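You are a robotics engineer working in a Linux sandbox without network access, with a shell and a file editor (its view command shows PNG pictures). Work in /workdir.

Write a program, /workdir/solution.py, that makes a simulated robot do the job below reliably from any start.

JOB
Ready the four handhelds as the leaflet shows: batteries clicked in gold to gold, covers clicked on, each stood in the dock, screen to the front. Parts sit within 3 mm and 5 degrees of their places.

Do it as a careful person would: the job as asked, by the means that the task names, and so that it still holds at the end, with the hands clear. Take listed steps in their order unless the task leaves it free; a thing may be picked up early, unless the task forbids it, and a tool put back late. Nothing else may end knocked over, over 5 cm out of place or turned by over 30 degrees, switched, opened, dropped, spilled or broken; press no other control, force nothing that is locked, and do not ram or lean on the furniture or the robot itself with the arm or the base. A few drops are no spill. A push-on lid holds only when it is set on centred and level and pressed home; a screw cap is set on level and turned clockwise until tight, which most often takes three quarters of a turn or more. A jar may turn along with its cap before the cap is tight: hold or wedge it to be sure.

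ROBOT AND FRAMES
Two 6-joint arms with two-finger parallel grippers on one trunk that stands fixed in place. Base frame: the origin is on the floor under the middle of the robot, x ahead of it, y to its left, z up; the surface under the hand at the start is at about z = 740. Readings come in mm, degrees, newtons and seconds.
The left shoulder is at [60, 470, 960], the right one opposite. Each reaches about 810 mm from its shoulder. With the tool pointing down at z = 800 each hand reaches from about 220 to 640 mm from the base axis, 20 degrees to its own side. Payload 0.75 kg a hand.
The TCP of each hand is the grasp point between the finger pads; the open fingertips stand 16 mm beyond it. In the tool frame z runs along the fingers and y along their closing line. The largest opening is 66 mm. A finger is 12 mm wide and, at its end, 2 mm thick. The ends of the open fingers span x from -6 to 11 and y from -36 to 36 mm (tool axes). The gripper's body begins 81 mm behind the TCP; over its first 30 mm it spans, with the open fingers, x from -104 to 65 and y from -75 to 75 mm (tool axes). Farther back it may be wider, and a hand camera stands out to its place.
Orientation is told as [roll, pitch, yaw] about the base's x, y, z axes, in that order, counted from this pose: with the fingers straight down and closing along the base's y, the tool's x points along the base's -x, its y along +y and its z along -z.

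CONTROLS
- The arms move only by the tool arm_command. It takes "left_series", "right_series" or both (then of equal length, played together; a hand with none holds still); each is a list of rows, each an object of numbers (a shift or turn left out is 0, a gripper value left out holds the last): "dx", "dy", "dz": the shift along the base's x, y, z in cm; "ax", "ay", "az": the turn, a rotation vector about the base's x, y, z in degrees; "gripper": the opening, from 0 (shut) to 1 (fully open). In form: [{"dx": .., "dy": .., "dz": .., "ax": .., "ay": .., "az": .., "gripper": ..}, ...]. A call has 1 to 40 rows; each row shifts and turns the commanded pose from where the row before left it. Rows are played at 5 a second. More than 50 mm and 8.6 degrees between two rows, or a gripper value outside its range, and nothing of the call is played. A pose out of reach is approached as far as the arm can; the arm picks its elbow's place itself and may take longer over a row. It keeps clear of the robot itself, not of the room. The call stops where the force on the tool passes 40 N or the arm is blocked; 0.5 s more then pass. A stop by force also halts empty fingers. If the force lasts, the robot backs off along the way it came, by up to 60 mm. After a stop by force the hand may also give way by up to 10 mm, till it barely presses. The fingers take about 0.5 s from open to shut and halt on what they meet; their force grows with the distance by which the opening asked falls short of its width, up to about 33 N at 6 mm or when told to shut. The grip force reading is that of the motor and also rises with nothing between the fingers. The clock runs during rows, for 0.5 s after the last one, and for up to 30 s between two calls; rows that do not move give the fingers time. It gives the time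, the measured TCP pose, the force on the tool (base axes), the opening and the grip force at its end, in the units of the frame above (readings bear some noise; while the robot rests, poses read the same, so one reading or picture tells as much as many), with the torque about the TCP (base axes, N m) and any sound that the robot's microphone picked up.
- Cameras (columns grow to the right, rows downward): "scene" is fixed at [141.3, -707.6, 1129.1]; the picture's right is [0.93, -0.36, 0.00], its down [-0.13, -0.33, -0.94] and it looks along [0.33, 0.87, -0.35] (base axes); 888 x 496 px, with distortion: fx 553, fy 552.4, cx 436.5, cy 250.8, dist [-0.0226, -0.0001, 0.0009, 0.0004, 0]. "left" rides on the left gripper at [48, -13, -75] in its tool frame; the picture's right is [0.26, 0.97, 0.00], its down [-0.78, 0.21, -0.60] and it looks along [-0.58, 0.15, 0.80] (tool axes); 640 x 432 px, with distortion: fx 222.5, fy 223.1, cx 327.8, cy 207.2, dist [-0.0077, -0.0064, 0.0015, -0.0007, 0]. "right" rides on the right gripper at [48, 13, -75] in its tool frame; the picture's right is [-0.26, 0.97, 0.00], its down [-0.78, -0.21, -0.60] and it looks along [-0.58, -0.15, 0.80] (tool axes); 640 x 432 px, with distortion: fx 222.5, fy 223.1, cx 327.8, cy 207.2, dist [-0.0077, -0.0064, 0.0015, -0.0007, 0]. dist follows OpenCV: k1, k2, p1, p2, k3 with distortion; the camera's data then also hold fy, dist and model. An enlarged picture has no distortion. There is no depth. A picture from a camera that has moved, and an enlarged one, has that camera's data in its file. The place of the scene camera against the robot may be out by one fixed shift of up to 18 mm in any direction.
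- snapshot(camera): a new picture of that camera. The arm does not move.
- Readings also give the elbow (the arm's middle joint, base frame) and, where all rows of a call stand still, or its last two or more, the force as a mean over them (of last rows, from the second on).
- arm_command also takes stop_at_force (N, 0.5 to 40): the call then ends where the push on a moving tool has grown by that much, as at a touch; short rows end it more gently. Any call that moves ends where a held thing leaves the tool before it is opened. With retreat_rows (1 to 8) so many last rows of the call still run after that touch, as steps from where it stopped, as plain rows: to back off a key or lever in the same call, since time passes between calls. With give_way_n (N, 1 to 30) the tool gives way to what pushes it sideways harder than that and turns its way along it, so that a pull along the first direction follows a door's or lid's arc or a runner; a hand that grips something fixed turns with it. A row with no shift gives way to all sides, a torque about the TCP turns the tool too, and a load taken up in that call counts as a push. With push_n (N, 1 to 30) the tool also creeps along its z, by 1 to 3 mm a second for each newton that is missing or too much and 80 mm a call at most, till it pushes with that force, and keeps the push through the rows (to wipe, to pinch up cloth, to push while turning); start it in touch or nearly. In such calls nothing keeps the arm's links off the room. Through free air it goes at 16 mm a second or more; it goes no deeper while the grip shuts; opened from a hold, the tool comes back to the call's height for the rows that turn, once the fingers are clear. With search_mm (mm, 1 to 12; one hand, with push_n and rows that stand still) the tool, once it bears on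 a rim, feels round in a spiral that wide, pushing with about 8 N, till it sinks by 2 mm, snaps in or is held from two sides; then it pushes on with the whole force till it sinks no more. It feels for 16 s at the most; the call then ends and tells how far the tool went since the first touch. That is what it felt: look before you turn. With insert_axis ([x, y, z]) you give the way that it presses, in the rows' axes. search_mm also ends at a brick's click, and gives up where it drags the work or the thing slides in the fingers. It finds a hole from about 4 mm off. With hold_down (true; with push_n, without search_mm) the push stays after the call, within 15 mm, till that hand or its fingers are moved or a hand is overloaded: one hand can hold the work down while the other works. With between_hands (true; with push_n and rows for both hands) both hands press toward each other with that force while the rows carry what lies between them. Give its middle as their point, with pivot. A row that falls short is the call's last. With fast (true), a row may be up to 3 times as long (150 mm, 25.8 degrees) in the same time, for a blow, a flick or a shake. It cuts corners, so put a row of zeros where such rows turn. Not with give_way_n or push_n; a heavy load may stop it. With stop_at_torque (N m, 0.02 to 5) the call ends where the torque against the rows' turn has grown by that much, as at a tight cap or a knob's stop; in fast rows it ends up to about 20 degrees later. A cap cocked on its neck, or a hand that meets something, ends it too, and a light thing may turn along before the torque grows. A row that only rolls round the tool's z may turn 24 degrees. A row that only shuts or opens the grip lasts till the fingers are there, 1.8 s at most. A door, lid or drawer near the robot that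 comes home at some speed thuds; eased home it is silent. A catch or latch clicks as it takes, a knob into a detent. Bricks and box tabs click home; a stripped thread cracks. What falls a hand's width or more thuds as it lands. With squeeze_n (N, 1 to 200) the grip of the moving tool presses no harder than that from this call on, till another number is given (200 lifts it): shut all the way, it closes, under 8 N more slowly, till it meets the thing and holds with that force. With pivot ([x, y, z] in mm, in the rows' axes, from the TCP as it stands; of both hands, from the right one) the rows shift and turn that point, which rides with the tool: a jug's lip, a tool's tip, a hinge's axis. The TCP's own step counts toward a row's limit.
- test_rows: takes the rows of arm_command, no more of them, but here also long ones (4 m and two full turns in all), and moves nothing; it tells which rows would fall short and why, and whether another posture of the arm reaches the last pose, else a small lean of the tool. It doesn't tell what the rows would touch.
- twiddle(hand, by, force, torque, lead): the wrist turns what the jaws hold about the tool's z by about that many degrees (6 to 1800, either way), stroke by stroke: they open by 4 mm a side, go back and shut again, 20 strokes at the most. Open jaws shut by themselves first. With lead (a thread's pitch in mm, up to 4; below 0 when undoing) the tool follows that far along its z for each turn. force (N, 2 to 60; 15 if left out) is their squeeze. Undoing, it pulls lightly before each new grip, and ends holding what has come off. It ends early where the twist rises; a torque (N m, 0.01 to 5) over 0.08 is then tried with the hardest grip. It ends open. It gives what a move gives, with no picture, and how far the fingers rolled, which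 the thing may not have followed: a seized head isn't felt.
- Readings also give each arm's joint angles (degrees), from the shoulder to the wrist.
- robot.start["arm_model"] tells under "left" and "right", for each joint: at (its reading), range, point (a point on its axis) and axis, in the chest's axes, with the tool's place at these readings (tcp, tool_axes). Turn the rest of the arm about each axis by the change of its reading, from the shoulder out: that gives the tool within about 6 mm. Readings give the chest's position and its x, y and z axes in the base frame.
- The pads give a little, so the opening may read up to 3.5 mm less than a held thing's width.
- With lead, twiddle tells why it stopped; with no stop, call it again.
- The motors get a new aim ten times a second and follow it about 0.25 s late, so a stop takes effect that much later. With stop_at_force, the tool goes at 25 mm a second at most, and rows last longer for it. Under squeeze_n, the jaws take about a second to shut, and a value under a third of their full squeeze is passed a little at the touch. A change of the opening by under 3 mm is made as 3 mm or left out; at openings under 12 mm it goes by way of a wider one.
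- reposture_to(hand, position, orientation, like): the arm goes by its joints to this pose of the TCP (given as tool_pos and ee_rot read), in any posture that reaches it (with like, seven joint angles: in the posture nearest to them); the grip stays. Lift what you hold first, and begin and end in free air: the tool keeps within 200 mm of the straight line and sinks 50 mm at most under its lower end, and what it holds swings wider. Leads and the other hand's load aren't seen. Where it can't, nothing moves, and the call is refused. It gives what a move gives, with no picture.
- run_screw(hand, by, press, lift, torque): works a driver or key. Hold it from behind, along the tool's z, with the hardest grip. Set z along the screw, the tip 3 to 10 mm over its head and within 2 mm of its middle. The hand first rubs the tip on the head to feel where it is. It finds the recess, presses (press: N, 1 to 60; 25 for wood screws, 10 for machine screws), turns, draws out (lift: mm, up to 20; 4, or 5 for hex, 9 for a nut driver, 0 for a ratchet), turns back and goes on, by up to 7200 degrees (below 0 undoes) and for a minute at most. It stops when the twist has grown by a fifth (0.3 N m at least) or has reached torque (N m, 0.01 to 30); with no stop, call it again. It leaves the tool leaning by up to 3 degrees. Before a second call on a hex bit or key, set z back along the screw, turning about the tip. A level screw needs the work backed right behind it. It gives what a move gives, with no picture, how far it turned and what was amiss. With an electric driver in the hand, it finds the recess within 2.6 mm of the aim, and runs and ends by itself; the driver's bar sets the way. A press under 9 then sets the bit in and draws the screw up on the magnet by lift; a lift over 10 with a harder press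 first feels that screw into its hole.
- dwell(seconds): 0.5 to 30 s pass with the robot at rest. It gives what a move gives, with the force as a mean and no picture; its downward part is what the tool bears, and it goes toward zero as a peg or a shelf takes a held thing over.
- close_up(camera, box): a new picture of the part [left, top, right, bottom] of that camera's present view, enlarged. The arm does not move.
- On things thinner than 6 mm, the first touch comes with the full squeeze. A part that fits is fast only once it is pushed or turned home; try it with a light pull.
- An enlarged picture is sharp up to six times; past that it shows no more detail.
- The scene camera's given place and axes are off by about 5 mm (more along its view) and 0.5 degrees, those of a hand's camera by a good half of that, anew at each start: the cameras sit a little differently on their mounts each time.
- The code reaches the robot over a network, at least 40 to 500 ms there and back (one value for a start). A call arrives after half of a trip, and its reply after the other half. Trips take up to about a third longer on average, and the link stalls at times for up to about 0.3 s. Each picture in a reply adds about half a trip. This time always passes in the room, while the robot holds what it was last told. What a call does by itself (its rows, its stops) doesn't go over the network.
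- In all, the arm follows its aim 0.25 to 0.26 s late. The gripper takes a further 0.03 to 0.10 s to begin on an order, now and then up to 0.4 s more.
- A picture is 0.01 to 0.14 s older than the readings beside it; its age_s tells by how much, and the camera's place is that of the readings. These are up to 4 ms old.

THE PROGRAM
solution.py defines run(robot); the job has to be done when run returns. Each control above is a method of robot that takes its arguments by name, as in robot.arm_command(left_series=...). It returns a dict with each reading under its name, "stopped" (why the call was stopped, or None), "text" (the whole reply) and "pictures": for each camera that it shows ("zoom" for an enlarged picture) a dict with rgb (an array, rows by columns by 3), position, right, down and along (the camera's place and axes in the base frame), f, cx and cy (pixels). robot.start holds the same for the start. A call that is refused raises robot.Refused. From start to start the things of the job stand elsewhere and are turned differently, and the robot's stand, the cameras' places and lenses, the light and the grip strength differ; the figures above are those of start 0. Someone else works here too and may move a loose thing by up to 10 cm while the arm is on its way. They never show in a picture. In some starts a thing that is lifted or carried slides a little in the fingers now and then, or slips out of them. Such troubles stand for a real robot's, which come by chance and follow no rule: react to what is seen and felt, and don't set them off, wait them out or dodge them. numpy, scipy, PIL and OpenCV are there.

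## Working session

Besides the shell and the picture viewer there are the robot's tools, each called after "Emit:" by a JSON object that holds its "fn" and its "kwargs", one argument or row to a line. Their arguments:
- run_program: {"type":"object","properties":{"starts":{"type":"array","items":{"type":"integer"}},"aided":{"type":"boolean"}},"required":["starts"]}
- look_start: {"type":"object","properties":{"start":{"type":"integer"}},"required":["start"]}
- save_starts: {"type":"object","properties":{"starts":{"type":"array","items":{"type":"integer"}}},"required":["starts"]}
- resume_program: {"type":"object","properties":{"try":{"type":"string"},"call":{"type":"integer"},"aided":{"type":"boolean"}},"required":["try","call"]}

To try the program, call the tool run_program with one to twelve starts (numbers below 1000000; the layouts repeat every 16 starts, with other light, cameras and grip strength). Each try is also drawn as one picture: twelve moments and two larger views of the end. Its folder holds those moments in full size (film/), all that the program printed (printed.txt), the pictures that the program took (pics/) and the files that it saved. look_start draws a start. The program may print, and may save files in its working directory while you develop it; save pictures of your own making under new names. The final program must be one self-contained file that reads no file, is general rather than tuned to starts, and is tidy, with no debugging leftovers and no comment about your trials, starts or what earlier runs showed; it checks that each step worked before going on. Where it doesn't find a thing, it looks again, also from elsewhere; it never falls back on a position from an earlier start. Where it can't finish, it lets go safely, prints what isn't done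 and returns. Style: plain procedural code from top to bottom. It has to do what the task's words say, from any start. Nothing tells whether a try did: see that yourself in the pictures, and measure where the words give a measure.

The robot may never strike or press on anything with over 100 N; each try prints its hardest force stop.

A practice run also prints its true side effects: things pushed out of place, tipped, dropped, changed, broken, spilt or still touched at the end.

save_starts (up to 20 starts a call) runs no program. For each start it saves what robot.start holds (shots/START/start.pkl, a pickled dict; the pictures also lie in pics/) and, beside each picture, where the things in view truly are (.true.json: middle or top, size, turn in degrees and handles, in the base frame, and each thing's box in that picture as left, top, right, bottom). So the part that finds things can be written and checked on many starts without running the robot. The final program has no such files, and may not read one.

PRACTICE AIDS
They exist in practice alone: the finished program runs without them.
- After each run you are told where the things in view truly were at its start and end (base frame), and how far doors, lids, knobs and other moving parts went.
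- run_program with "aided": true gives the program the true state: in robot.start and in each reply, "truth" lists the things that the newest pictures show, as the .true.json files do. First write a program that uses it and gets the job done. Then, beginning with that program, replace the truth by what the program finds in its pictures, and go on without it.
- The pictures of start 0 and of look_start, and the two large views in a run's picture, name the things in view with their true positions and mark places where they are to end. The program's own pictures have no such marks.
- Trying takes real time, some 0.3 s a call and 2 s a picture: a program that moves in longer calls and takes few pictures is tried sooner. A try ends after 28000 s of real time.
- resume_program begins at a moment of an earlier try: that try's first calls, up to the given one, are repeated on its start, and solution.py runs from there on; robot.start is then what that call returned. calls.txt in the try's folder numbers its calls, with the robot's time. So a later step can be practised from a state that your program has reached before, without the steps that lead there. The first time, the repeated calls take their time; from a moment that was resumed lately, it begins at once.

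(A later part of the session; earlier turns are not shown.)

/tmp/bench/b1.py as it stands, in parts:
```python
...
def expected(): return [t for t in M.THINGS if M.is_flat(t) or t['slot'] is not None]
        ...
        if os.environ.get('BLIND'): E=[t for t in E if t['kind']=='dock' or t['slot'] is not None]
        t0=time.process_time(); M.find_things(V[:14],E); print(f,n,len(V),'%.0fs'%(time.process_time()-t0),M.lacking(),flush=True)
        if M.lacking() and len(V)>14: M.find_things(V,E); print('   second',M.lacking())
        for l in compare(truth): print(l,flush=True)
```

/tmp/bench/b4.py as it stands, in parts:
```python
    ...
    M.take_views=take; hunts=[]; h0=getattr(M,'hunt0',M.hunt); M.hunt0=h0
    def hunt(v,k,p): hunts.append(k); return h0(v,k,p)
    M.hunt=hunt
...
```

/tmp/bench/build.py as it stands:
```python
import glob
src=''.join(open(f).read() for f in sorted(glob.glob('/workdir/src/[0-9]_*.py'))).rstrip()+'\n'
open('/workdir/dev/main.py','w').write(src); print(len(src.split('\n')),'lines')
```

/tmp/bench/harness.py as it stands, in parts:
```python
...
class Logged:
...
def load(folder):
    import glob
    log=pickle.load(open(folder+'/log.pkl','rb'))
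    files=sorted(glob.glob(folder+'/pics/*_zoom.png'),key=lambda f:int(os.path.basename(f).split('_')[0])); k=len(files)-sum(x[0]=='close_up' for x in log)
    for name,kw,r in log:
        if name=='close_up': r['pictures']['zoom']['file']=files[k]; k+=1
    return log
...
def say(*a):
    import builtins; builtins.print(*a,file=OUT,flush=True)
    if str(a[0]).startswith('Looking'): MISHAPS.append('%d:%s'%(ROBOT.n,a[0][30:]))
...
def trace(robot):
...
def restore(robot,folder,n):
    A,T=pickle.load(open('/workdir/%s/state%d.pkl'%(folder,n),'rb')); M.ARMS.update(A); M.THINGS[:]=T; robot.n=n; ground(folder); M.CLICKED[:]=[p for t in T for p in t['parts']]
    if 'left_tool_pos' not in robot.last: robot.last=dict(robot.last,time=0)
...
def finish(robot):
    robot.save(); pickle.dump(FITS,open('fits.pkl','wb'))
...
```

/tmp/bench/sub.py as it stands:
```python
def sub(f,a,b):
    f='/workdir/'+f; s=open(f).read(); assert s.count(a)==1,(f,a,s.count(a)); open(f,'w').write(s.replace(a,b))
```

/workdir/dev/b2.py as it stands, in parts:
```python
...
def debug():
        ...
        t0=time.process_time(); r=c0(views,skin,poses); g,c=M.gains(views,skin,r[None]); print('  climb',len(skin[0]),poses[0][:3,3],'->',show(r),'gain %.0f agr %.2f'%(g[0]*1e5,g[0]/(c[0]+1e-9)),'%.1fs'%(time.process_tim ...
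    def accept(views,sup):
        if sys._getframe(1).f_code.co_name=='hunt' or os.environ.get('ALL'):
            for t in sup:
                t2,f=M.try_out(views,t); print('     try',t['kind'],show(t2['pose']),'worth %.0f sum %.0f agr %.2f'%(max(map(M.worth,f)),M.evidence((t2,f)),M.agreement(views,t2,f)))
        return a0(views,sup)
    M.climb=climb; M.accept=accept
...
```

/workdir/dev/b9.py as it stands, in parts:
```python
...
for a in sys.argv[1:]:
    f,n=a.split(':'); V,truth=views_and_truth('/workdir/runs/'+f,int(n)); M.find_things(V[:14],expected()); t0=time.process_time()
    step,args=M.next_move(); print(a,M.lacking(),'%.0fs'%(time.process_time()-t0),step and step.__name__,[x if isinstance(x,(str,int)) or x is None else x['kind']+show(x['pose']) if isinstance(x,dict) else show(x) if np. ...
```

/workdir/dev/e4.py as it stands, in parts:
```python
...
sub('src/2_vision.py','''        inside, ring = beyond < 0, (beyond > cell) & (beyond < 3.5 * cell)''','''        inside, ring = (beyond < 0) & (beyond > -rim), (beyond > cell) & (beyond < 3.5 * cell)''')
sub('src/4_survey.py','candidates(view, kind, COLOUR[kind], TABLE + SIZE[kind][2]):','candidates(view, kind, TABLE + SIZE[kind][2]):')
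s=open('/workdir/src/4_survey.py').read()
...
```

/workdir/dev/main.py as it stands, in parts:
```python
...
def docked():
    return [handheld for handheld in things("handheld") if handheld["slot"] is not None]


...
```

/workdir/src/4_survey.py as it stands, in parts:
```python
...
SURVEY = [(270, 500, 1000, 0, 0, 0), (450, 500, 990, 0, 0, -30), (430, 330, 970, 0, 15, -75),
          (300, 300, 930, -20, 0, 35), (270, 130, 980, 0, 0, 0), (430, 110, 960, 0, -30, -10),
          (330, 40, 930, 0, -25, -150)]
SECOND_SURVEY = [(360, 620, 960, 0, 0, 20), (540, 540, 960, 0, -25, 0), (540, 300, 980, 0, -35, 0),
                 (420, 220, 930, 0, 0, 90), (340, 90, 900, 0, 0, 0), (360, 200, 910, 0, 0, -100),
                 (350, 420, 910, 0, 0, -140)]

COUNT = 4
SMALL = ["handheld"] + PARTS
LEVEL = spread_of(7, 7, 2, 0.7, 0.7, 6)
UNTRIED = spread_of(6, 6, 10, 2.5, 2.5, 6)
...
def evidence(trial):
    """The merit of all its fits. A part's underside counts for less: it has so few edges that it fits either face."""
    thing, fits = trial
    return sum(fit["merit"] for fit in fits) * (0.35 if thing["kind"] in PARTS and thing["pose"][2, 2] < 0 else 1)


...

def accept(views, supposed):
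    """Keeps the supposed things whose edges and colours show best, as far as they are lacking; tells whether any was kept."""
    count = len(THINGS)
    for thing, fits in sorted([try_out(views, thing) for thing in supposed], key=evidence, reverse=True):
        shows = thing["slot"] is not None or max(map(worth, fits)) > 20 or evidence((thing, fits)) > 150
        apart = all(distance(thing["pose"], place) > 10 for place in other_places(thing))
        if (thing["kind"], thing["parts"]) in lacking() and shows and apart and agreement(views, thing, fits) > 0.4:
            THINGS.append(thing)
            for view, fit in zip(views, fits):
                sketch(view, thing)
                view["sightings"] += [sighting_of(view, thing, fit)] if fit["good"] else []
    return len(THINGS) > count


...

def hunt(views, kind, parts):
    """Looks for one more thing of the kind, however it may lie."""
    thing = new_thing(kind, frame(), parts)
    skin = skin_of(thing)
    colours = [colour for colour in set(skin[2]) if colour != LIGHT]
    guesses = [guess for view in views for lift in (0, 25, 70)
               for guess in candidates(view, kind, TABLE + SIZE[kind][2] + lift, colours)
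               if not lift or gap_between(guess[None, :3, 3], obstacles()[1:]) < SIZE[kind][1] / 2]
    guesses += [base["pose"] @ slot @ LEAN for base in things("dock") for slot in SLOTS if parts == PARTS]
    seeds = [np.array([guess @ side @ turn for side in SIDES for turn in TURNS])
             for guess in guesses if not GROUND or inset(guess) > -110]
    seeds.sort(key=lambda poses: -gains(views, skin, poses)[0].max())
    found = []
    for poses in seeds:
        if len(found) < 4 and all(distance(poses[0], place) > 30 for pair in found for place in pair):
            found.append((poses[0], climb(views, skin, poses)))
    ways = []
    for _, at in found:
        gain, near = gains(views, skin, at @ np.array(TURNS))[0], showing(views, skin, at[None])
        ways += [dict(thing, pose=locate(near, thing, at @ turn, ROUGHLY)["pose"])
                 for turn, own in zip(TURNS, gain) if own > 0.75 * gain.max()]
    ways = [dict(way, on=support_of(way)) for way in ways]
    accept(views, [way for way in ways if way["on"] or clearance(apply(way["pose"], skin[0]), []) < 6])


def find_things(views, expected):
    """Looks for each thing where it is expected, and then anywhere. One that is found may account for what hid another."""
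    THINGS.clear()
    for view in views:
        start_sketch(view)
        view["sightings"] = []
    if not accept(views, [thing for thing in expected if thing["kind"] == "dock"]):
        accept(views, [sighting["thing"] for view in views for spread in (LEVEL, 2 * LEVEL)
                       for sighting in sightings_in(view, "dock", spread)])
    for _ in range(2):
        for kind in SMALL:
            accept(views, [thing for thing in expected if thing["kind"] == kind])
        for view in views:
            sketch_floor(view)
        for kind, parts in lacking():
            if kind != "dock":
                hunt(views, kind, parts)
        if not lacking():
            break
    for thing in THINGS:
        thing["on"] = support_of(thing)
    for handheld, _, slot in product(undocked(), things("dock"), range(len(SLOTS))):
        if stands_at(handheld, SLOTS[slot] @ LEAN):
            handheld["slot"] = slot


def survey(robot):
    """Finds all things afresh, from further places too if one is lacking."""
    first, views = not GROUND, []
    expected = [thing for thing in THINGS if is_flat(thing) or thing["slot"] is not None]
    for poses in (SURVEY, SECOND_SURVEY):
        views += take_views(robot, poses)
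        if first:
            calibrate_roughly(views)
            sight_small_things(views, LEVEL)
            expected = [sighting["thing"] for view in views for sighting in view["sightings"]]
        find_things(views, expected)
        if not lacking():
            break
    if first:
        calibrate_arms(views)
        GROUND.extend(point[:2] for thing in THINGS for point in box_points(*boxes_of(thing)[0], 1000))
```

```bash
cd /workdir && cat > dev/wrap_multi.py <<'EOF'
import sys; sys.path.insert(0,'/workdir/dev')
from harness import *
import harness as H
CASES='CCC'.split()
def run(robot):
    def gap(c):
        f,n=c.split(':'); L=pickle.load(open('/workdir/runs/%s/log.pkl'%f,'rb')); first=int(open('/workdir/runs/%s/trace.txt'%f).readline().split('@')[1].split()[0])
        return abs(L[int(n)-first][2].get('time',-1)-robot.start['time'])
    f,n=min(CASES,key=gap).split(':')
    robot=Logged(robot); trace(robot); restore(robot,'runs/'+f,int(n)); M.start_arms=lambda s:None; M.ROUNDS=8; M.MOVES=14
    try: M.run(robot); print(f,n,'docked',len(M.docked()),'calls',robot.n,'mishaps',H.MISHAPS)
    except Exception: say(traceback.format_exc()); print('failed',robot.n)
    finally: finish(robot)
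EOF
cat > dev/multi.sh <<'EOF'
#!/bin/bash
sed "s/CCC/$*/" /workdir/dev/wrap_multi.py > /workdir/solution.py
EOF
chmod +x dev/multi.sh; dev/multi.sh 041_start208:194 041_start193:1147 041_start198:422 041_start200:477 041_start200:1354 041_start203:1331; cd dev; python3 - <<'EOF'
from b1 import *
for f,n in ((208,194),(193,1147),(198,422),(200,477),(200,1354),(203,1331),(198,1425)):
    A,T=pickle.load(open('/workdir/runs/041_start%d/state%d.pkl'%(f,n),'rb')); print(f,n,[(t['kind'][0],len(t['parts']),t['slot']) for t in T],[bool(a['held']) for a in A.values()])
EOF
cat /tmp/o1.txt
```

```text
208 194 [('d', 0, None), ('h', 1, None), ('h', 1, None), ('h', 0, None), ('h', 0, None), ('b', 0, None), ('b', 0, None), ('c', 0, None), ('c', 0, None), ('c', 0, None), ('c', 0, None)] [False, False]
193 1147 [('d', 0, None), ('h', 2, None), ('h', 2, 3), ('h', 0, None), ('h', 2, 0), ('b', 0, None), ('c', 0, None)] [False, False]
198 422 [('d', 0, None), ('h', 1, None), ('h', 1, None), ('h', 0, None), ('h', 0, None), ('b', 0, None), ('b', 0, None), ('c', 0, None), ('c', 0, None), ('c', 0, None), ('c', 0, None)] [False, False]
200 477 [('d', 0, None), ('h', 1, None), ('h', 1, None), ('h', 0, None), ('h', 0, None), ('b', 0, None), ('b', 0, None), ('c', 0, None), ('c', 0, None), ('c', 0, None), ('c', 0, None)] [False, False]
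200 1354 [('d', 0, None), ('h', 1, None), ('h', 1, None), ('h', 1, None), ('h', 0, None), ('b', 0, None), ('c', 0, None), ('c', 0, None), ('c', 0, None), ('c', 0, None)] [False, False]
203 1331 [('d', 0, None), ('h', 2, None), ('h', 2, 0), ('h', 2, 3), ('h', 0, None), ('b', 0, None), ('c', 0, None)] [False, False]
198 1425 [('d', 0, None), ('h', 2, 3), ('h', 2, None), ('h', 1, None), ('h', 0, None), ('b', 0, None), ('c', 0, None), ('c', 0, None)] [False, False]
041_start203 1526 14 34s []
    ok battery0 on=handheld [ 368.7 -118.1  776.4] [-20.4   4.1 -96. ] d[ 1.7 -2.1 -0.6] tilt 21/21 true [367.0, -116.0, 777.0] yaw -95/-95.0
    ok cover0 on=handheld [ 341.1 -120.8  772.6] [  5.8 -19.9 141.2] d[ 3.1 -1.8 -0.4] tilt 21/21 true [338.0, -119.0, 773.0] yaw 143/-38.0
041_start198 1425 28 87s [('cover', []), ('cover', [])]
   second [('cover', []), ('cover', [])]
    ok battery0 on=handheld [327.9  12.3 755.1] [179.8 -35.4  91.1] d[-4.1 -0.7 -0.9] tilt 145/143 true [332.0, 13.0, 756.0] yaw -89/-89.0
```

```bash
cd /workdir/dev; python3 b2.py 041_start198:1425 6 13 11 | cut -c1-900 | tail -22
```

```text
     try cover [ 373.8 -179.7  751.3] [-179.9  -22.1  -92.2] worth 0 sum 6 agr 0.91
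     try cover [ 372.9 -180.3  748.7] [  6.8 -18.2 -92.8] worth 0 sum 7 agr 0.96
     try cover [ 372.1 -186.3  750.8] [-12.7  41.2  75.6] worth 0 sum 14 agr 0.91
     try cover [ 374.  -187.3  749.7] [168.8  30.4  85. ] worth 0 sum 3 agr 0.83
     try cover [ 375.3 -182.2  750.4] [178.8 -30.  -92.1] worth 0 sum 4 agr 0.91
     try cover [700.7 -33.9 779.8] [-105.7  -19.7  108.7] worth 0 sum 6 agr 0.43
  climb 380 [ 372.  -172.   748.3] -> [ 373.2 -177.4  754.8] [  1.8 -20.3 -92.9] gain 403 agr 0.93 2.9s
  climb 380 [ 376.  -212.   748.3] -> [ 374.4 -179.3  753.9] [ -0.2 -22.4 -90.7] gain 401 agr 0.92 3.0s
  climb 380 [684.  -24.  748.3] -> [705.2 -34.  777.5] [-97.7 -14.5 105.9] gain 90 agr 0.56 3.1s
  climb 380 [580.    8.  818.3] -> [579.6   7.9 842.5] [ 58.4 -35.7  52.9] gain 37 agr 0.38 2.8s
     try cover [ 368.5 -164.6  756.2] [ -0.4  -7.7 -91.2] worth 12 sum 33 agr 0.76
     try cover [ 367.7 -165.5  758.4] [-4.1 10.  85.2] worth 0 sum 22 agr 0.67
     try cover [ 367.6 -162.3  760. ] [-179.6   19.1   86.6] worth 0 sum 6 agr 0.57
     try cover [ 373.8 -179.7  751.3] [-179.9  -22.1  -92.2] worth 0 sum 6 agr 0.91
     try cover [ 372.9 -180.3  748.7] [  6.8 -18.2 -92.8] worth 0 sum 7 agr 0.96
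     try cover [ 372.1 -186.3  750.8] [-12.7  41.2  75.6] worth 0 sum 14 agr 0.91
     try cover [ 374.  -187.3  749.7] [168.8  30.4  85. ] worth 0 sum 3 agr 0.83
     try cover [ 375.3 -182.2  750.4] [178.8 -30.  -92.1] worth 0 sum 4 agr 0.91
     try cover [700.7 -33.9 779.8] [-105.7  -19.7  108.7] worth 0 sum 6 agr 0.43
[('cover', []), ('cover', [])]
    ok battery0 on=handheld [328.7  12.8 755.2] [179.9 -31.5  91. ] d[-3.3 -0.2 -0.8] tilt 149/143 true [332.0, 13.0, 756.0] yaw -89/-89.0
[('battery', [355.0, -35.0, 762.0], 0), ('battery cover', [546.0, -93.0, 840.0], 105), ('battery', [542.0, -92.0, 841.0], 105), ('battery cover', [372.0, -185.0, 759.0], 0), ('battery', [332.0, 13.0, 756.0], 143), ('battery cover', [377.0, -165.0, 746.0], 0), ('battery', [311.0, 57.0, 762.0], 0), ('battery cover', [355.0, -35.0, 766.0], 0)]
```

View /workdir/dev/v.png

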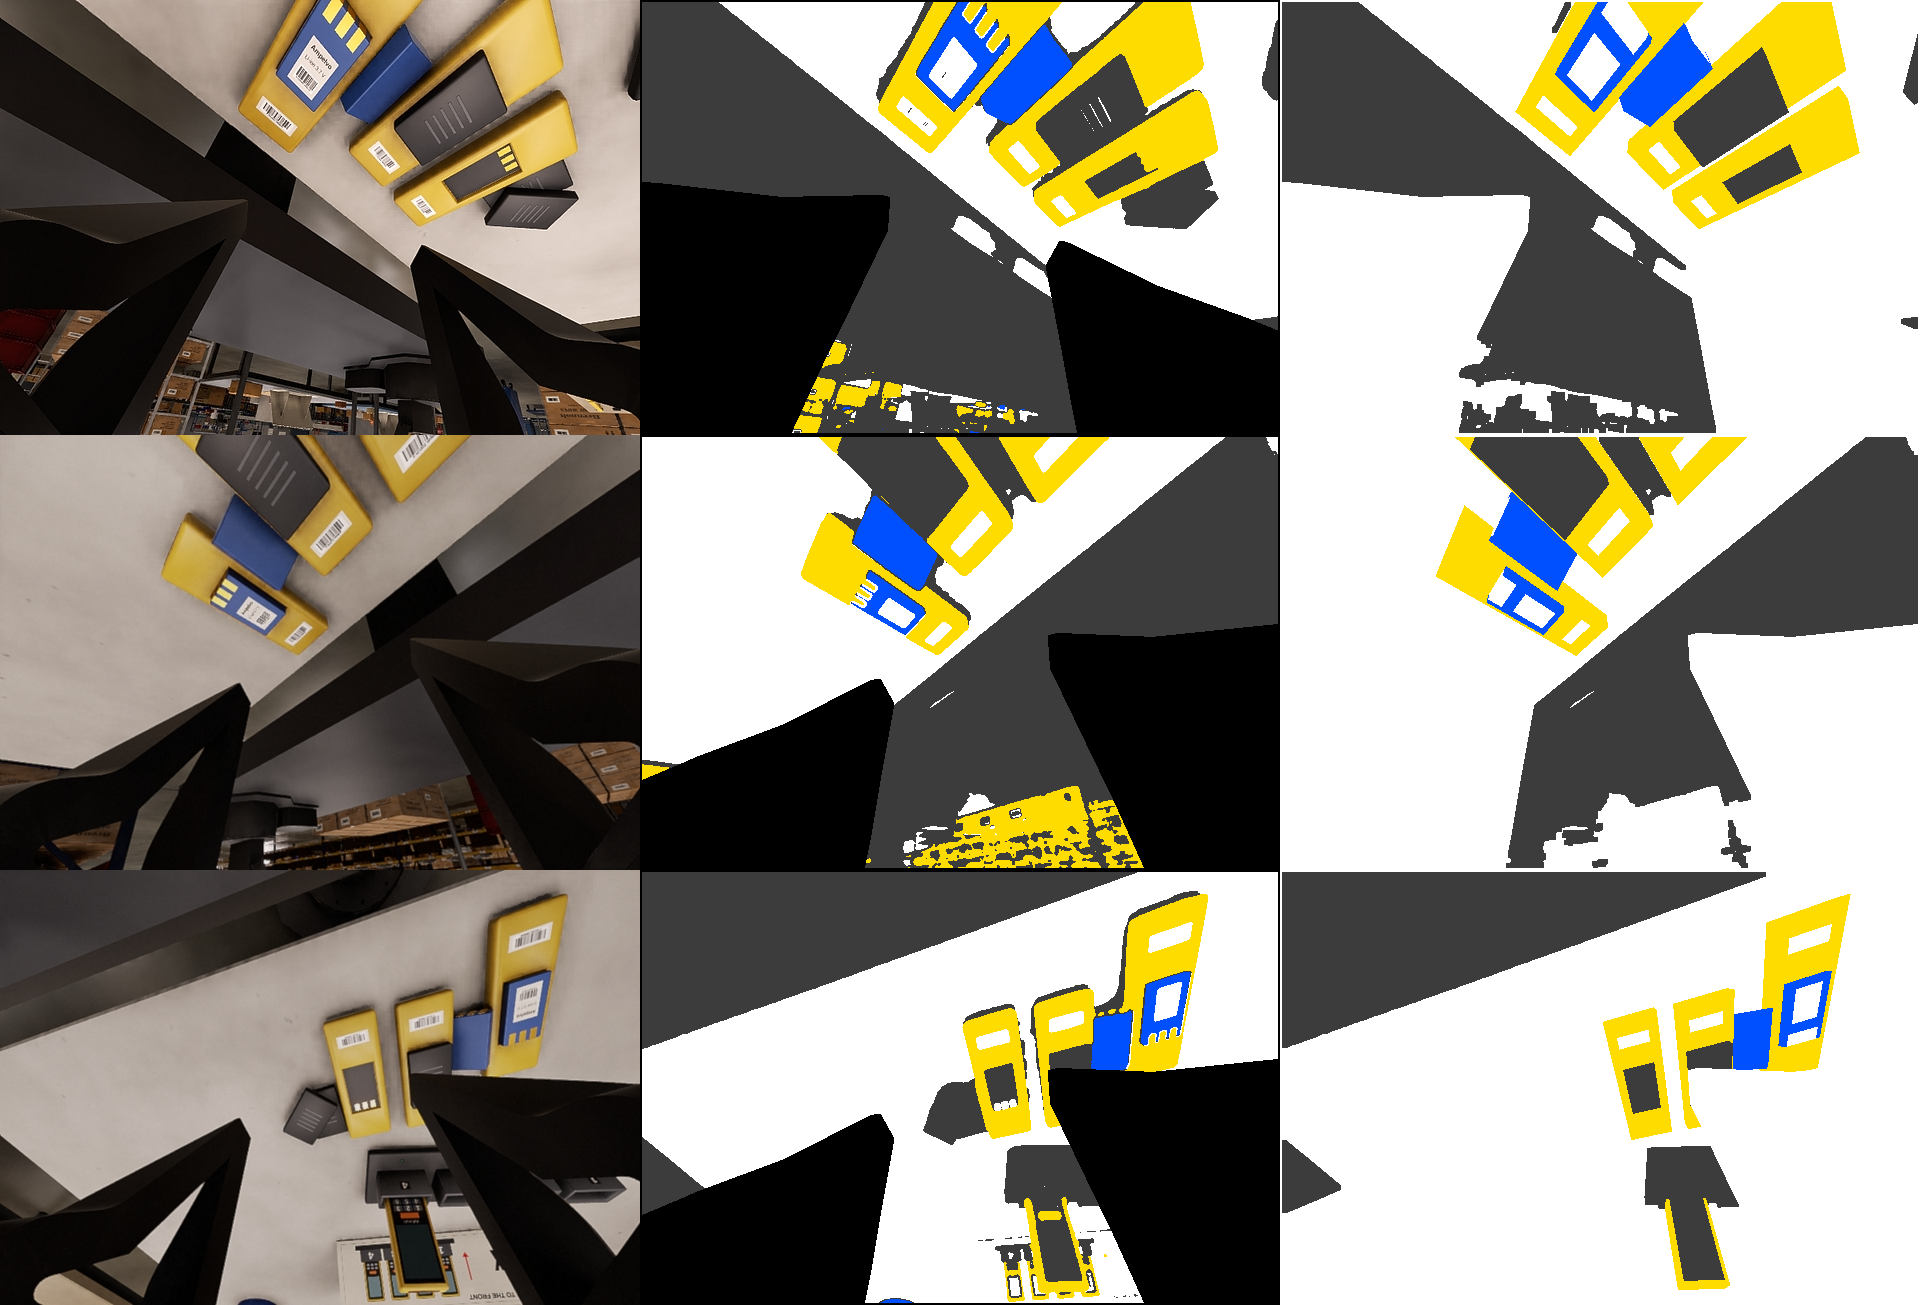

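```bash
cd /workdir && cat > /tmp/e.py <<'EOF'
import sys; sys.path.insert(0,'/workdir/dev')
from sub import sub
f='src/4_survey.py'
sub(f,'def accept(views, supposed):','def accept(views, supposed, bar=CLEAR):')
sub(f,'evidence((thing, fits)) > 150','evidence((thing, fits)) > bar')
sub(f,'def hunt(views, kind, parts):','def hunt(views, kind, parts, bar):')
sub(f,'''skin[0]), []) < 6])''','''skin[0]), []) < 6], bar)''')
sub(f,'def find_things(views, expected):','def find_things(views, expected, bars):')
sub(f,'    for _ in range(2):\n','    for bar in bars:\n')
sub(f,'hunt(views, kind, parts)\n','hunt(views, kind, parts, bar)\n')
sub(f,'    for poses in (SURVEY, SECOND_SURVEY):\n','    for poses, bars in ((SURVEY, [CLEAR, CLEAR]), (SECOND_SURVEY, [CLEAR, CLEAR, FAINT])):\n')
sub(f,'        find_things(views, expected)\n','        find_things(views, expected, bars)\n')
sub(f,'COUNT = 4\n','COUNT = 4\nCLEAR, FAINT = 150, 35      # the evidence for a thing that no single view shows well: as a rule, and for one in a pile\n')
for d in ('b1','b2','b5','b9'):
    s=open('/workdir/dev/%s.py'%d).read()
    s=s.replace('find_things(V[:14],E)','find_things(V[:14],E,[150,150])').replace('find_things(V,E)','find_things(V,E,[150,150,35])').replace('find_things(V[:14],expected())','find_things(V[:14],expected(),[150,150])').replace('def accept(views,sup)','def accept(views,sup,*a)').replace('a0(views,sup)','a0(views,sup,*a)')
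    open('/workdir/dev/%s.py'%d,'w').write(s)
s=open('/workdir/dev/b4.py').read().replace('def hunt(v,k,p): hunts.append(k); return h0(v,k,p)','def hunt(v,k,*p): hunts.append(k); return h0(v,k,*p)'); open('/workdir/dev/b4.py','w').write(s)
EOF
python3 /tmp/e.py; python3 dev/build.py; cd dev; python3 b1.py 041_start198:1425
```

```text
1819 lines
041_start198 1425 28 88s [('cover', []), ('cover', [])]
   second []
    ok battery0 on=handheld [327.9  12.3 755.1] [179.8 -35.4  91.1] d[-4.1 -0.7 -0.9] tilt 145/143 true [332.0, 13.0, 756.0] yaw -89/-89.0
    WRONG cover0 on=cover [ 368.2 -165.2  756.9] [-1.5  6.2 86.8] d[-8.8 -0.2 10.9] tilt 6/0 true [377.0, -165.0, 746.0] yaw 87/-88.0
    ok cover0 on=cover [ 369.1 -185.5  759.8] [  -2.3    3.8 -135.4] d[-2.9 -0.5  0.8] tilt 4/0 true [372.0, -185.0, 759.0] yaw -135/-136.0
```

Emit:
{"fn": "resume_program", "kwargs": {
  "try": "runs/041_start208",
  "call": 194,
  "aided": true
}}

```text
start 208: the program ran to its end; ended at 2021 s after 1208 calls; force stops 0; side effects: none; picture: runs/042_start208/film.png
truly, at the start (base frame, mm): charging dock middle [588.0, 170.0, 771.0], turned 107.0 degrees; handheld middle [389.0, 276.0, 750.0], turned -90.0 degrees; handheld middle [365.0, 189.0, 750.0], turned -98.0 degrees; handheld middle [373.0, 78.0, 750.0], turned -81.0 degrees; handheld middle [351.0, -26.0, 750.0], turned -80.0 degrees; battery middle [681.0, 438.0, 747.0], turned -147.0 degrees; battery cover middle [340.0, -123.0, 746.0], turned 48.0 degrees; battery middle [568.0, 600.0, 747.0], turned 7.0 degrees; battery cover middle [356.0, -265.0, 746.0], turned -53.0 degrees; battery middle [402.0, 398.0, 747.0], turned -84.0 degrees; battery cover middle [504.0, -151.0, 746.0], turned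 -159.0 degrees; battery middle [356.0, 622.0, 747.0], turned 168.0 degrees; battery cover middle [598.0, -190.0, 746.0], turned -91.0 degrees
truly, at the end (base frame, mm): charging dock middle [588.0, 170.0, 771.0], turned 107.0 degrees; handheld middle [587.0, 123.0, 838.0], turned -73.0 degrees; handheld middle [560.0, 207.0, 838.0], turned -73.0 degrees; handheld middle [533.0, 291.0, 838.0], turned -73.0 degrees; handheld middle [613.0, 40.0, 838.0], turned -73.0 degrees; battery middle [521.0, 287.0, 841.0], turned -72.0 degrees; battery cover middle [543.0, 202.0, 840.0], turned -72.0 degrees; battery middle [600.0, 36.0, 841.0], turned -73.0 degrees; battery cover middle [570.0, 117.0, 840.0], turned 107.0 degrees; battery middle [547.0, 203.0, 841.0], turned -72.0 degrees; battery cover middle [596.0, 35.0, 840.0], turned 107.0 degrees; battery middle [574.0, 119.0, 841.0], turned -73.0 degrees; battery cover middle [517.0, 286.0, 840.0], turned 108.0 degrees
041_start208 194 docked 4 calls 1402 mishaps ['1242:the right hand was stopped: stopped in row 8 (right hand): the held thing left the tool; the commanded pose is now the measured one.']
```

```bash
cd /workdir; grep -v "^    \|  see\|  approach\|  press" runs/042_start208/trace.txt | cut -c1-200 | head -70; grep -A12 "^drag" runs/042_start208/trace.txt | cut -c1-220 | head -60
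```

```text
withdraw @194 t=282
survey @194 t=282
found in 17s []
move_part @240 t=352 left [ 0.  -8.1 15.1] [180. -30.  90.] battery[688.9 437.7 747. ] handheld[375.3  75.9 750. ] [ 0.  6. 12.] [0. 0. 0.]
pick @240 t=352 left battery[688.9 437.7 747. ] [ 0.  -8.1 15.1] [180. -30.  90.]
fit_part @264 t=412 left battery[383.5  75.2 813.4] handheld[375.3  75.9 750. ] [ 0.  6. 12.] [0. 0. 0.]
   >> 286 None ['heard: snap']
drag @291 t=439 left battery[484.7  82.2 757.2] [-32.5   2.6  -5.4] [ -53.   -63.1 -132.3] 
survey @311 t=466
found in 11s []
drag @356 t=539 left battery[490.8 136.7 757.4] [-32.4   3.    1.8] [-93.4  20.3 -91.8] 
survey @376 t=582
found in 10s []
drag @421 t=653 left battery[510.7  88.  757.5] [-34.7   0.9   0.3] [78.2 37.4 66.6] 
survey @444 t=698
found in 8s []
move_part @489 t=768 left [ 0.   6.6 15.8] [-180.  -20.  -90.] battery[516.3  53.6 747. ] handheld[393.1 276.5 750. ] [ 0.  6. 26.] [  0.   0. -90.]
pick @489 t=768 left battery[516.3  53.6 747. ] [ 0.   6.6 15.8] [-180.  -20.  -90.]
move_part @533 t=838 left [ 0.  -4.9 16.1] [180. -10.  90.] battery[398.4 276.4 776.6] handheld[354.  -28.6 750. ] [ 0.  6. 12.] [0. 0. 0.]
pick @533 t=838 left battery[398.4 276.4 776.6] [ 0.  -4.9 16.1] [180. -10.  90.]
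fit_part @558 t=877 left battery[360.7 -26.5 811.1] handheld[354.  -28.6 750. ] [ 0.  6. 12.] [0. 0. 0.]
   >> 578 None ['heard: snap']
move_part @583 t=903 right [ 0.  -4.9 12.6] [180. -10.  90.] cover[ 508.1 -155.   746.2] handheld[352.1 -28.6 750.1] [ 0.   6.  16.3] [0. 0. 0.]
pick @583 t=903 right cover[ 508.1 -155.   746.2] [ 0.  -4.9 12.6] [180. -10.  90.]
fit_part @608 t=945 right cover[360.4 -30.7 802.6] handheld[352.1 -28.6 750.1] [ 0.   6.  16.3] [0. 0. 0.]
   >> 632 None ['heard: snap']
move_part @637 t=974 right [ 0.  -3.  12.5] [180.   0.  90.] cover[ 359.3 -268.3  746.2] handheld[353.6 -31.1 750.7] [ 0.   6.  28.8] [ 0.  0. 90.]
pick @637 t=974 right cover[ 359.3 -268.3  746.2] [ 0.  -3.  12.5] [180.   0.  90.]
move_part @681 t=1030 left [ 0.   4.9 12.6] [-180.  -10.  -90.] cover[360.1 -31.3 779.3] handheld[392.4 277.5 750.1] [ 0.   6.  16.3] [0. 0. 0.]
pick @681 t=1030 left cover[360.1 -31.3 779.3] [ 0.   4.9 12.6] [-180.  -10.  -90.]
fit_part @707 t=1068 left cover[397.8 275.3 807.9] handheld[392.4 277.5 750.1] [ 0.   6.  16.3] [0. 0. 0.]
   >> 727 None ['heard: snap']
move_part @732 t=1094 right [ 0.   3.  12.5] [-180.    0.  -90.] cover[ 342.1 -124.8  746.2] handheld[353.7 -31.3 750.9] [ 0.   6.  28.8] [  0.   0. -90.]
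pick @732 t=1094 right cover[ 342.1 -124.8  746.2] [ 0.   3.  12.5] [-180.    0.  -90.]
move_part @777 t=1152 left [ 0.  -4.9 12.6] [180. -10.  90.] cover[357.6 -30.6 779.4] handheld[369.4 190.  750. ] [ 0.   6.  16.3] [0. 0. 0.]
pick @777 t=1152 left cover[357.6 -30.6 779.4] [ 0.  -4.9 12.6] [180. -10.  90.]
fit_part @802 t=1193 left cover[372.9 187.1 806.8] handheld[369.4 190.  750. ] [ 0.   6.  16.3] [0. 0. 0.]
   >> 823 None ['heard: snap']
move_part @828 t=1219 right [ 0.   6.6 12.3] [-180.  -20.  -90.] cover[ 601.6 -193.4  746.2] handheld[351.1 -32.  751. ] [ 0.   6.  28.8] [  0.   0. -90.]
pick @828 t=1219 right cover[ 601.6 -193.4  746.2] [ 0.   6.6 12.3] [-180.  -20.  -90.]
move_part @875 t=1287 left [ 0.  -4.9 12.6] [180. -10.  90.] cover[357.  -30.8 779.6] handheld[375.9  76.4 750. ] [ 0.   6.  16.3] [0. 0. 0.]
pick @875 t=1287 left cover[357.  -30.8 779.6] [ 0.  -4.9 12.6] [180. -10.  90.]
fit_part @900 t=1328 left cover[378.7  75.1 807.1] handheld[375.9  76.4 750. ] [ 0.   6.  16.3] [0. 0. 0.]
   >> 922 None ['heard: snap']
move_handheld @927 t=1355 left [-0.  48.9 13.2] [180.  20.  90.]  handheld[367.3 191.1 749.8] 
pick @927 t=1355 left handheld[367.3 191.1 749.8] [-0.  48.9 13.2] [180.  20.  90.]
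dock @950 t=1380 left 
  stands False [ 1.9 27.8 -0.6] [-1.4  0.3 -0.2]
  stands True [-0.   3.1 -1.4] [ 2.8  0.3 -0.5]
  stands True [ 0.5  2.2 -0.6] [-0.3 -0.4  0. ]
withdraw @993 t=1428
survey @995 t=1436
  stands False [-284.9  -47.8  160.7] [-105.8  -18.3    5.1]
  stands False [-196.9  -47.8  160.7] [-105.8  -18.3    5.1]
  stands False [-108.9  -47.8  160.7] [-105.8  -18.3    5.1]
  stands False [-20.9 -47.8 160.7] [-105.8  -18.3    5.1]
  stands False [-107.1  -27.8  235.3] [-105.2   -8.5    2.3]
  stands False [-19.1 -27.8 235.3] [-105.2   -8.5    2.3]
  stands False [ 68.9 -27.8 235.3] [-105.2   -8.5    2.3]
  stands False [156.9 -27.8 235.3] [-105.2   -8.5    2.3]
  stands False [-13.1 -13.5 288.8] [-105.1   -7.6    2. ]
  stands False [ 74.9 -13.5 288.8] [-105.1   -7.6    2. ]
  stands False [162.9 -13.5 288.8] [-105.1   -7.6    2. ]
  stands False [250.9 -13.5 288.8] [-105.1   -7.6    2. ]
found in 3s []
move_handheld @1040 t=1502 left [ 0.  47.  12.3] [180.  10.  90.]  handheld[375.8  76.  750. ] 
pick @1040 t=1502 left handheld[375.8  76.  750. ] [ 0.  47.  12.3] [180.  10.  90.]
dock @1064 t=1538 left 
  stands False [ 0.7 10.6  0.7] [ 0.  -0.2  0.4]
  stands False [0.7 9.2 2.3] [-2.9 -0.   0.1]
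drag @291 t=439 left battery[484.7  82.2 757.2] [-32.5   2.6  -5.4] [ -53.   -63.1 -132.3] 
  see #295 battery [] 64/1.00 moved [-0.8  0.9 -4. ] [ 0.7  7.8 -1.3] at [480.6  81.5 757.9] [-176.2   85.  -155.8] true [479.0, 82.0, 758.0] yaw -160.0 tilt 90
  approach @302 2 True [-1.3 -0.   0.3  0.2  0.4 -0.2] F [-1.5  1.7  2.1]
  press @305 7 [ 0.4 -1.8  1.7] F [-3.9  3.4 10. ] False
survey @311 t=466
found in 11s []
    dock [] None False [592.6 168.4 749. ] [  0.   0. 107.] true [588.0, 170.0, 771.0] yaw 107.0 tilt 0
    handheld ['battery'] None False [392.8 277.  750. ] [  0.   0. -90.] true [389.0, 277.0, 750.0] yaw -90.0 tilt 0
    handheld ['battery'] None False [369.5 190.2 750. ] [  0.    0.  -98.4] true [366.0, 190.0, 750.0] yaw -98.0 tilt 0
    handheld ['battery'] None False [375.8  76.2 750. ] [  0.    0.  -81.4] true [373.0, 78.0, 750.0] yaw -81.0 tilt 0
    handheld [] None False [353.7 -28.3 750. ] [  0.    0.  -80.1] true [351.0, -26.0, 750.0] yaw -80.0 tilt 0
    cover [] None False [ 358.3 -268.6  746.2] [  0.    0.  127.1] true [356.0, -265.0, 746.0] yaw -53.0 tilt 0
    cover [] None False [ 508.2 -154.9  746.2] [ 0.   0.  20.6] true [504.0, -151.0, 746.0] yaw -159.0 tilt 0
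--
drag @356 t=539 left battery[490.8 136.7 757.4] [-32.4   3.    1.8] [-93.4  20.3 -91.8] 
  see #361 battery [] 58/0.91 moved [-0.9  1.7 -2. ] [ 0.3  1.2 -0.7] at [488.4 137.6 758.2] [-2.6 88.1 17.5] true [485.0, 136.0, 758.0] yaw -160.0 tilt 90
  approach @367 2 True [-3.2  2.1  0.7  0.8  1.   0.1] F [-9.4  6.9  1.5]
  press @370 7 [-1.1  1.   1.8] F [-0.7  0.5  7.4] False
survey @376 t=582
found in 10s []
    dock [] None False [592.4 168.9 749. ] [  0.    0.  106.8] true [588.0, 170.0, 771.0] yaw 107.0 tilt 0
    handheld ['battery'] None False [393.1 277.1 750. ] [  0.    0.  -89.9] true [389.0, 277.0, 750.0] yaw -90.0 tilt 0
    handheld ['battery'] None False [369.5 190.4 750. ] [  0.    0.  -98.3] true [366.0, 190.0, 750.0] yaw -98.0 tilt 0
    handheld ['battery'] None False [376.   76.2 750. ] [  0.    0.  -81.4] true [373.0, 78.0, 750.0] yaw -81.0 tilt 0
    handheld [] None False [354.  -28.3 750. ] [  0.   0. -80.] true [351.0, -26.0, 750.0] yaw -80.0 tilt 0
    cover [] None False [ 358.8 -268.2  746.2] [  0.    0.  127.2] true [356.0, -265.0, 746.0] yaw -53.0 tilt 0
    cover [] None False [ 508.  -154.8  746.2] [ 0.   0.  20.5] true [504.0, -151.0, 746.0] yaw -159.0 tilt 0
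--
drag @421 t=653 left battery[510.7  88.  757.5] [-34.7   0.9   0.3] [78.2 37.4 66.6] 
  see #426 battery [] 70/0.85 moved [-1.5  1.  -0.9] [ 0.3  2.5 -0.2] at [509.4  88.6 759. ] [29.9 89.3 50.8] true [505.0, 88.0, 758.0] yaw -159.0 tilt 90
  approach @436 2 True [-0.1  0.1 -0.6 -0.1  0.1  0.2] F [-1.   0.8  3.3]
  press @438 7 [ 1.4 -1.   1.1] F [ 1.3 -1.1  7.9] False
survey @444 t=698
found in 8s []
    dock [] None False [592.7 168.5 749. ] [  0.   0. 107.] true [588.0, 170.0, 771.0] yaw 107.0 tilt 0
    handheld ['battery'] None False [393.1 276.5 750. ] [  0.    0.  -90.2] true [389.0, 277.0, 750.0] yaw -90.0 tilt 0
    handheld ['battery'] None False [369.4 190.  750. ] [  0.    0.  -98.3] true [366.0, 190.0, 750.0] yaw -98.0 tilt 0
    handheld ['battery'] None False [375.9  76.4 750. ] [  0.    0.  -81.4] true [373.0, 78.0, 750.0] yaw -81.0 tilt 0
    handheld [] None False [354.  -28.6 750. ] [  0.   0. -80.] true [351.0, -26.0, 750.0] yaw -80.0 tilt 0
    cover [] None False [ 359.3 -268.3  746.2] [  0.    0.  127.1] true [356.0, -265.0, 746.0] yaw -53.0 tilt 0
    cover [] None False [ 508.1 -155.   746.2] [ 0.   0.  20.5] true [504.0, -151.0, 746.0] yaw -159.0 tilt 0
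```

Emit:
{"fn": "resume_program", "kwargs": {
  "try": "runs/041_start198",
  "call": 422,
  "aided": true
}}

```text
start 198: the program ran to its end; ended at 2211 s after 1302 calls; force stops 0; side effects: none; picture: runs/043_start198/film.png
truly, at the start (base frame, mm): charging dock middle [544.0, 43.0, 771.0], turned -103.0 degrees; handheld middle [329.0, 202.0, 750.0], turned -112.0 degrees; handheld middle [305.0, 56.0, 750.0], turned -89.0 degrees; handheld middle [348.0, -35.0, 750.0], turned -91.0 degrees; handheld middle [346.0, -112.0, 750.0], turned -91.0 degrees; battery middle [256.0, 326.0, 747.0], turned 13.0 degrees; battery cover middle [283.0, -225.0, 746.0], turned 94.0 degrees; battery middle [421.0, 497.0, 747.0], turned -75.0 degrees; battery cover middle [312.0, -324.0, 746.0], turned -75.0 degrees; battery middle [633.0, 302.0, 747.0], turned 84.0 degrees; battery cover middle [377.0, -218.0, 746.0], turned -94.0 degrees; battery middle [369.0, 329.0, 747.0], turned -180.0 degrees; battery cover middle [478.0, -209.0, 746.0], turned -56.0 degrees
truly, at the end (base frame, mm): charging dock middle [544.0, 43.0, 771.0], turned -103.0 degrees; handheld middle [529.0, -89.0, 838.0], turned 77.0 degrees; handheld middle [549.0, -3.0, 838.0], turned 77.0 degrees; handheld middle [589.0, 168.0, 838.0], turned 77.0 degrees; handheld middle [569.0, 82.0, 838.0], turned 77.0 degrees; battery middle [602.0, 165.0, 841.0], turned 77.0 degrees; battery cover middle [566.0, -7.0, 840.0], turned 77.0 degrees; battery middle [542.0, -92.0, 841.0], turned 77.0 degrees; battery cover middle [586.0, 78.0, 840.0], turned -103.0 degrees; battery middle [582.0, 79.0, 841.0], turned 77.0 degrees; battery cover middle [546.0, -93.0,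 840.0], turned -103.0 degrees; battery middle [562.0, -6.0, 841.0], turned 77.0 degrees; battery cover middle [606.0, 164.0, 840.0], turned -103.0 degrees
041_start198 422 docked 4 calls 1724 mishaps ['641:the battery is not where it was.', '742:the battery is not where it was.']
```

Emit:
{"fn": "resume_program", "kwargs": {
  "try": "runs/041_start200",
  "call": 477,
  "aided": true
}}

```text
start 200: the program ran to its end; ended at 2259 s after 1157 calls; force stops 0; side effects: none; picture: runs/044_start200/film.png
truly, at the start (base frame, mm): charging dock middle [475.0, -6.0, 771.0], turned -95.0 degrees; handheld middle [299.0, 232.0, 750.0], turned -97.0 degrees; handheld middle [272.0, 91.0, 750.0], turned -70.0 degrees; handheld middle [312.0, -35.0, 750.0], turned -88.0 degrees; handheld middle [264.0, -143.0, 750.0], turned -87.0 degrees; battery middle [316.0, 324.0, 747.0], turned -142.0 degrees; battery cover middle [242.0, -241.0, 746.0], turned -91.0 degrees; battery middle [205.0, 376.0, 747.0], turned 37.0 degrees; battery cover middle [265.0, -356.0, 746.0], turned -100.0 degrees; battery middle [516.0, 252.0, 747.0], turned -174.0 degrees; battery cover middle [416.0, -252.0, 746.0], turned -101.0 degrees; battery middle [409.0, 533.0, 747.0], turned 56.0 degrees; battery cover middle [391.0, -364.0, 746.0], turned -114.0 degrees; leaflet middle [704.0, 92.0, 873.0], turned -84.0 degrees
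truly, at the end (base frame, mm): charging dock middle [475.0, -6.0, 771.0], turned -95.0 degrees; handheld middle [478.0, -140.0, 838.0], turned 85.0 degrees; handheld middle [486.0, -52.0, 838.0], turned 85.0 degrees; handheld middle [501.0, 124.0, 838.0], turned 85.0 degrees; handheld middle [494.0, 37.0, 838.0], turned 85.0 degrees; battery middle [507.0, 36.0, 841.0], turned 85.0 degrees; battery middle [515.0, 123.0, 841.0], turned 85.0 degrees; battery middle [499.0, -53.0, 841.0], turned 85.0 degrees; battery cover middle [495.0, -141.0, 840.0], turned -95.0 degrees; battery middle [491.0, -141.0, 841.0], turned 85.0 degrees; battery cover middle [519.0, 123.0, 840.0], turned -95.0 degrees
041_start200 477 docked 4 calls 1634 mishaps ['1208:the left hand was stopped: stopped in row 3 (left hand): the held thing left the tool; the commanded pose is now the measured one.']
```

```bash
cd /workdir; ls; ls dev src; wc -l src/*.py; cat dev/multi.sh; cat dev/drop.sh; cat dev/build.py
```

```text
dev
old
pics
runs
shots
solution.py
src
start0
dev:
__pycache__
a1.py
a2.py
a3.py
a4.py
a5.py
agr.py
b1.py
b2.py
b3.py
b4.py
b5.py
b6.py
b7.py
b8.py
b9.py
body.py
body2.py
build.py
c1.py
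c2.py
c3.py
c4.py
d1.py
d2.py
drop.sh
e1.py
e2.py
e3.py
e4.py
entry.py
exp.py
f1.py
f2.py
f3.py
fb.py
fb2.py
fc.py
fitstat.py
g1.py
g10.py
g2.py
g3.py
g4.py
g5.py
g6.py
g7.py
g8.py
g9.py
harness.py
j1.py
j2.py
j3.py
j4.py
j5.py
j6.py
j7.py
k0.py
k1.py
kin.py
layouts.pkl
main.py
main_032.py
main_038.py
mont.py
multi.sh
p1.py
p2.py
p2a.txt
p2b.txt
p3.py
p4.py
p5.py
r104.pkl
r104.py
r104b.py
r104c.py
res.sh
rp.py
s1.py
s2.py
s3.py
s4.py
s5.py
seg.sh
shape.py
sheet.py
src_028
src_032
src_037
src_038
src_041
src_042
stats.py
steps.pkl
sub.py
t1.py
tr.sh
truecal.pkl
v.png
v0.png
v1.py
v2.py
v206.png
v207.png
v3.py
va.png
vis0.py
wrap_dock.py
wrap_drop.py
wrap_full.py
wrap_multi.py
wrap_parts.py
wrap_res.py

src:
1_base.py
2_vision.py
3_motion.py
4_survey.py
5_plan.py
6_steps.py
  409 src/1_base.py
  314 src/2_vision.py
  243 src/3_motion.py
  243 src/4_survey.py
  287 src/5_plan.py
  322 src/6_steps.py
 1818 total
#!/bin/bash
sed "s/CCC/$*/" /workdir/dev/wrap_multi.py > /workdir/solution.py
#!/bin/bash
sed "s/PB/$1/; s/PC/$2/; s/PH/$3/; s/NMOST/$4/; s/SEED/${5:-0}/" /workdir/dev/wrap_drop.py > /workdir/solution.py
import glob
src=''.join(open(f).read() for f in sorted(glob.glob('/workdir/src/[0-9]_*.py'))).rstrip()+'\n'
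open('/workdir/dev/main.py','w').write(src); print(len(src.split('\n')),'lines')
```

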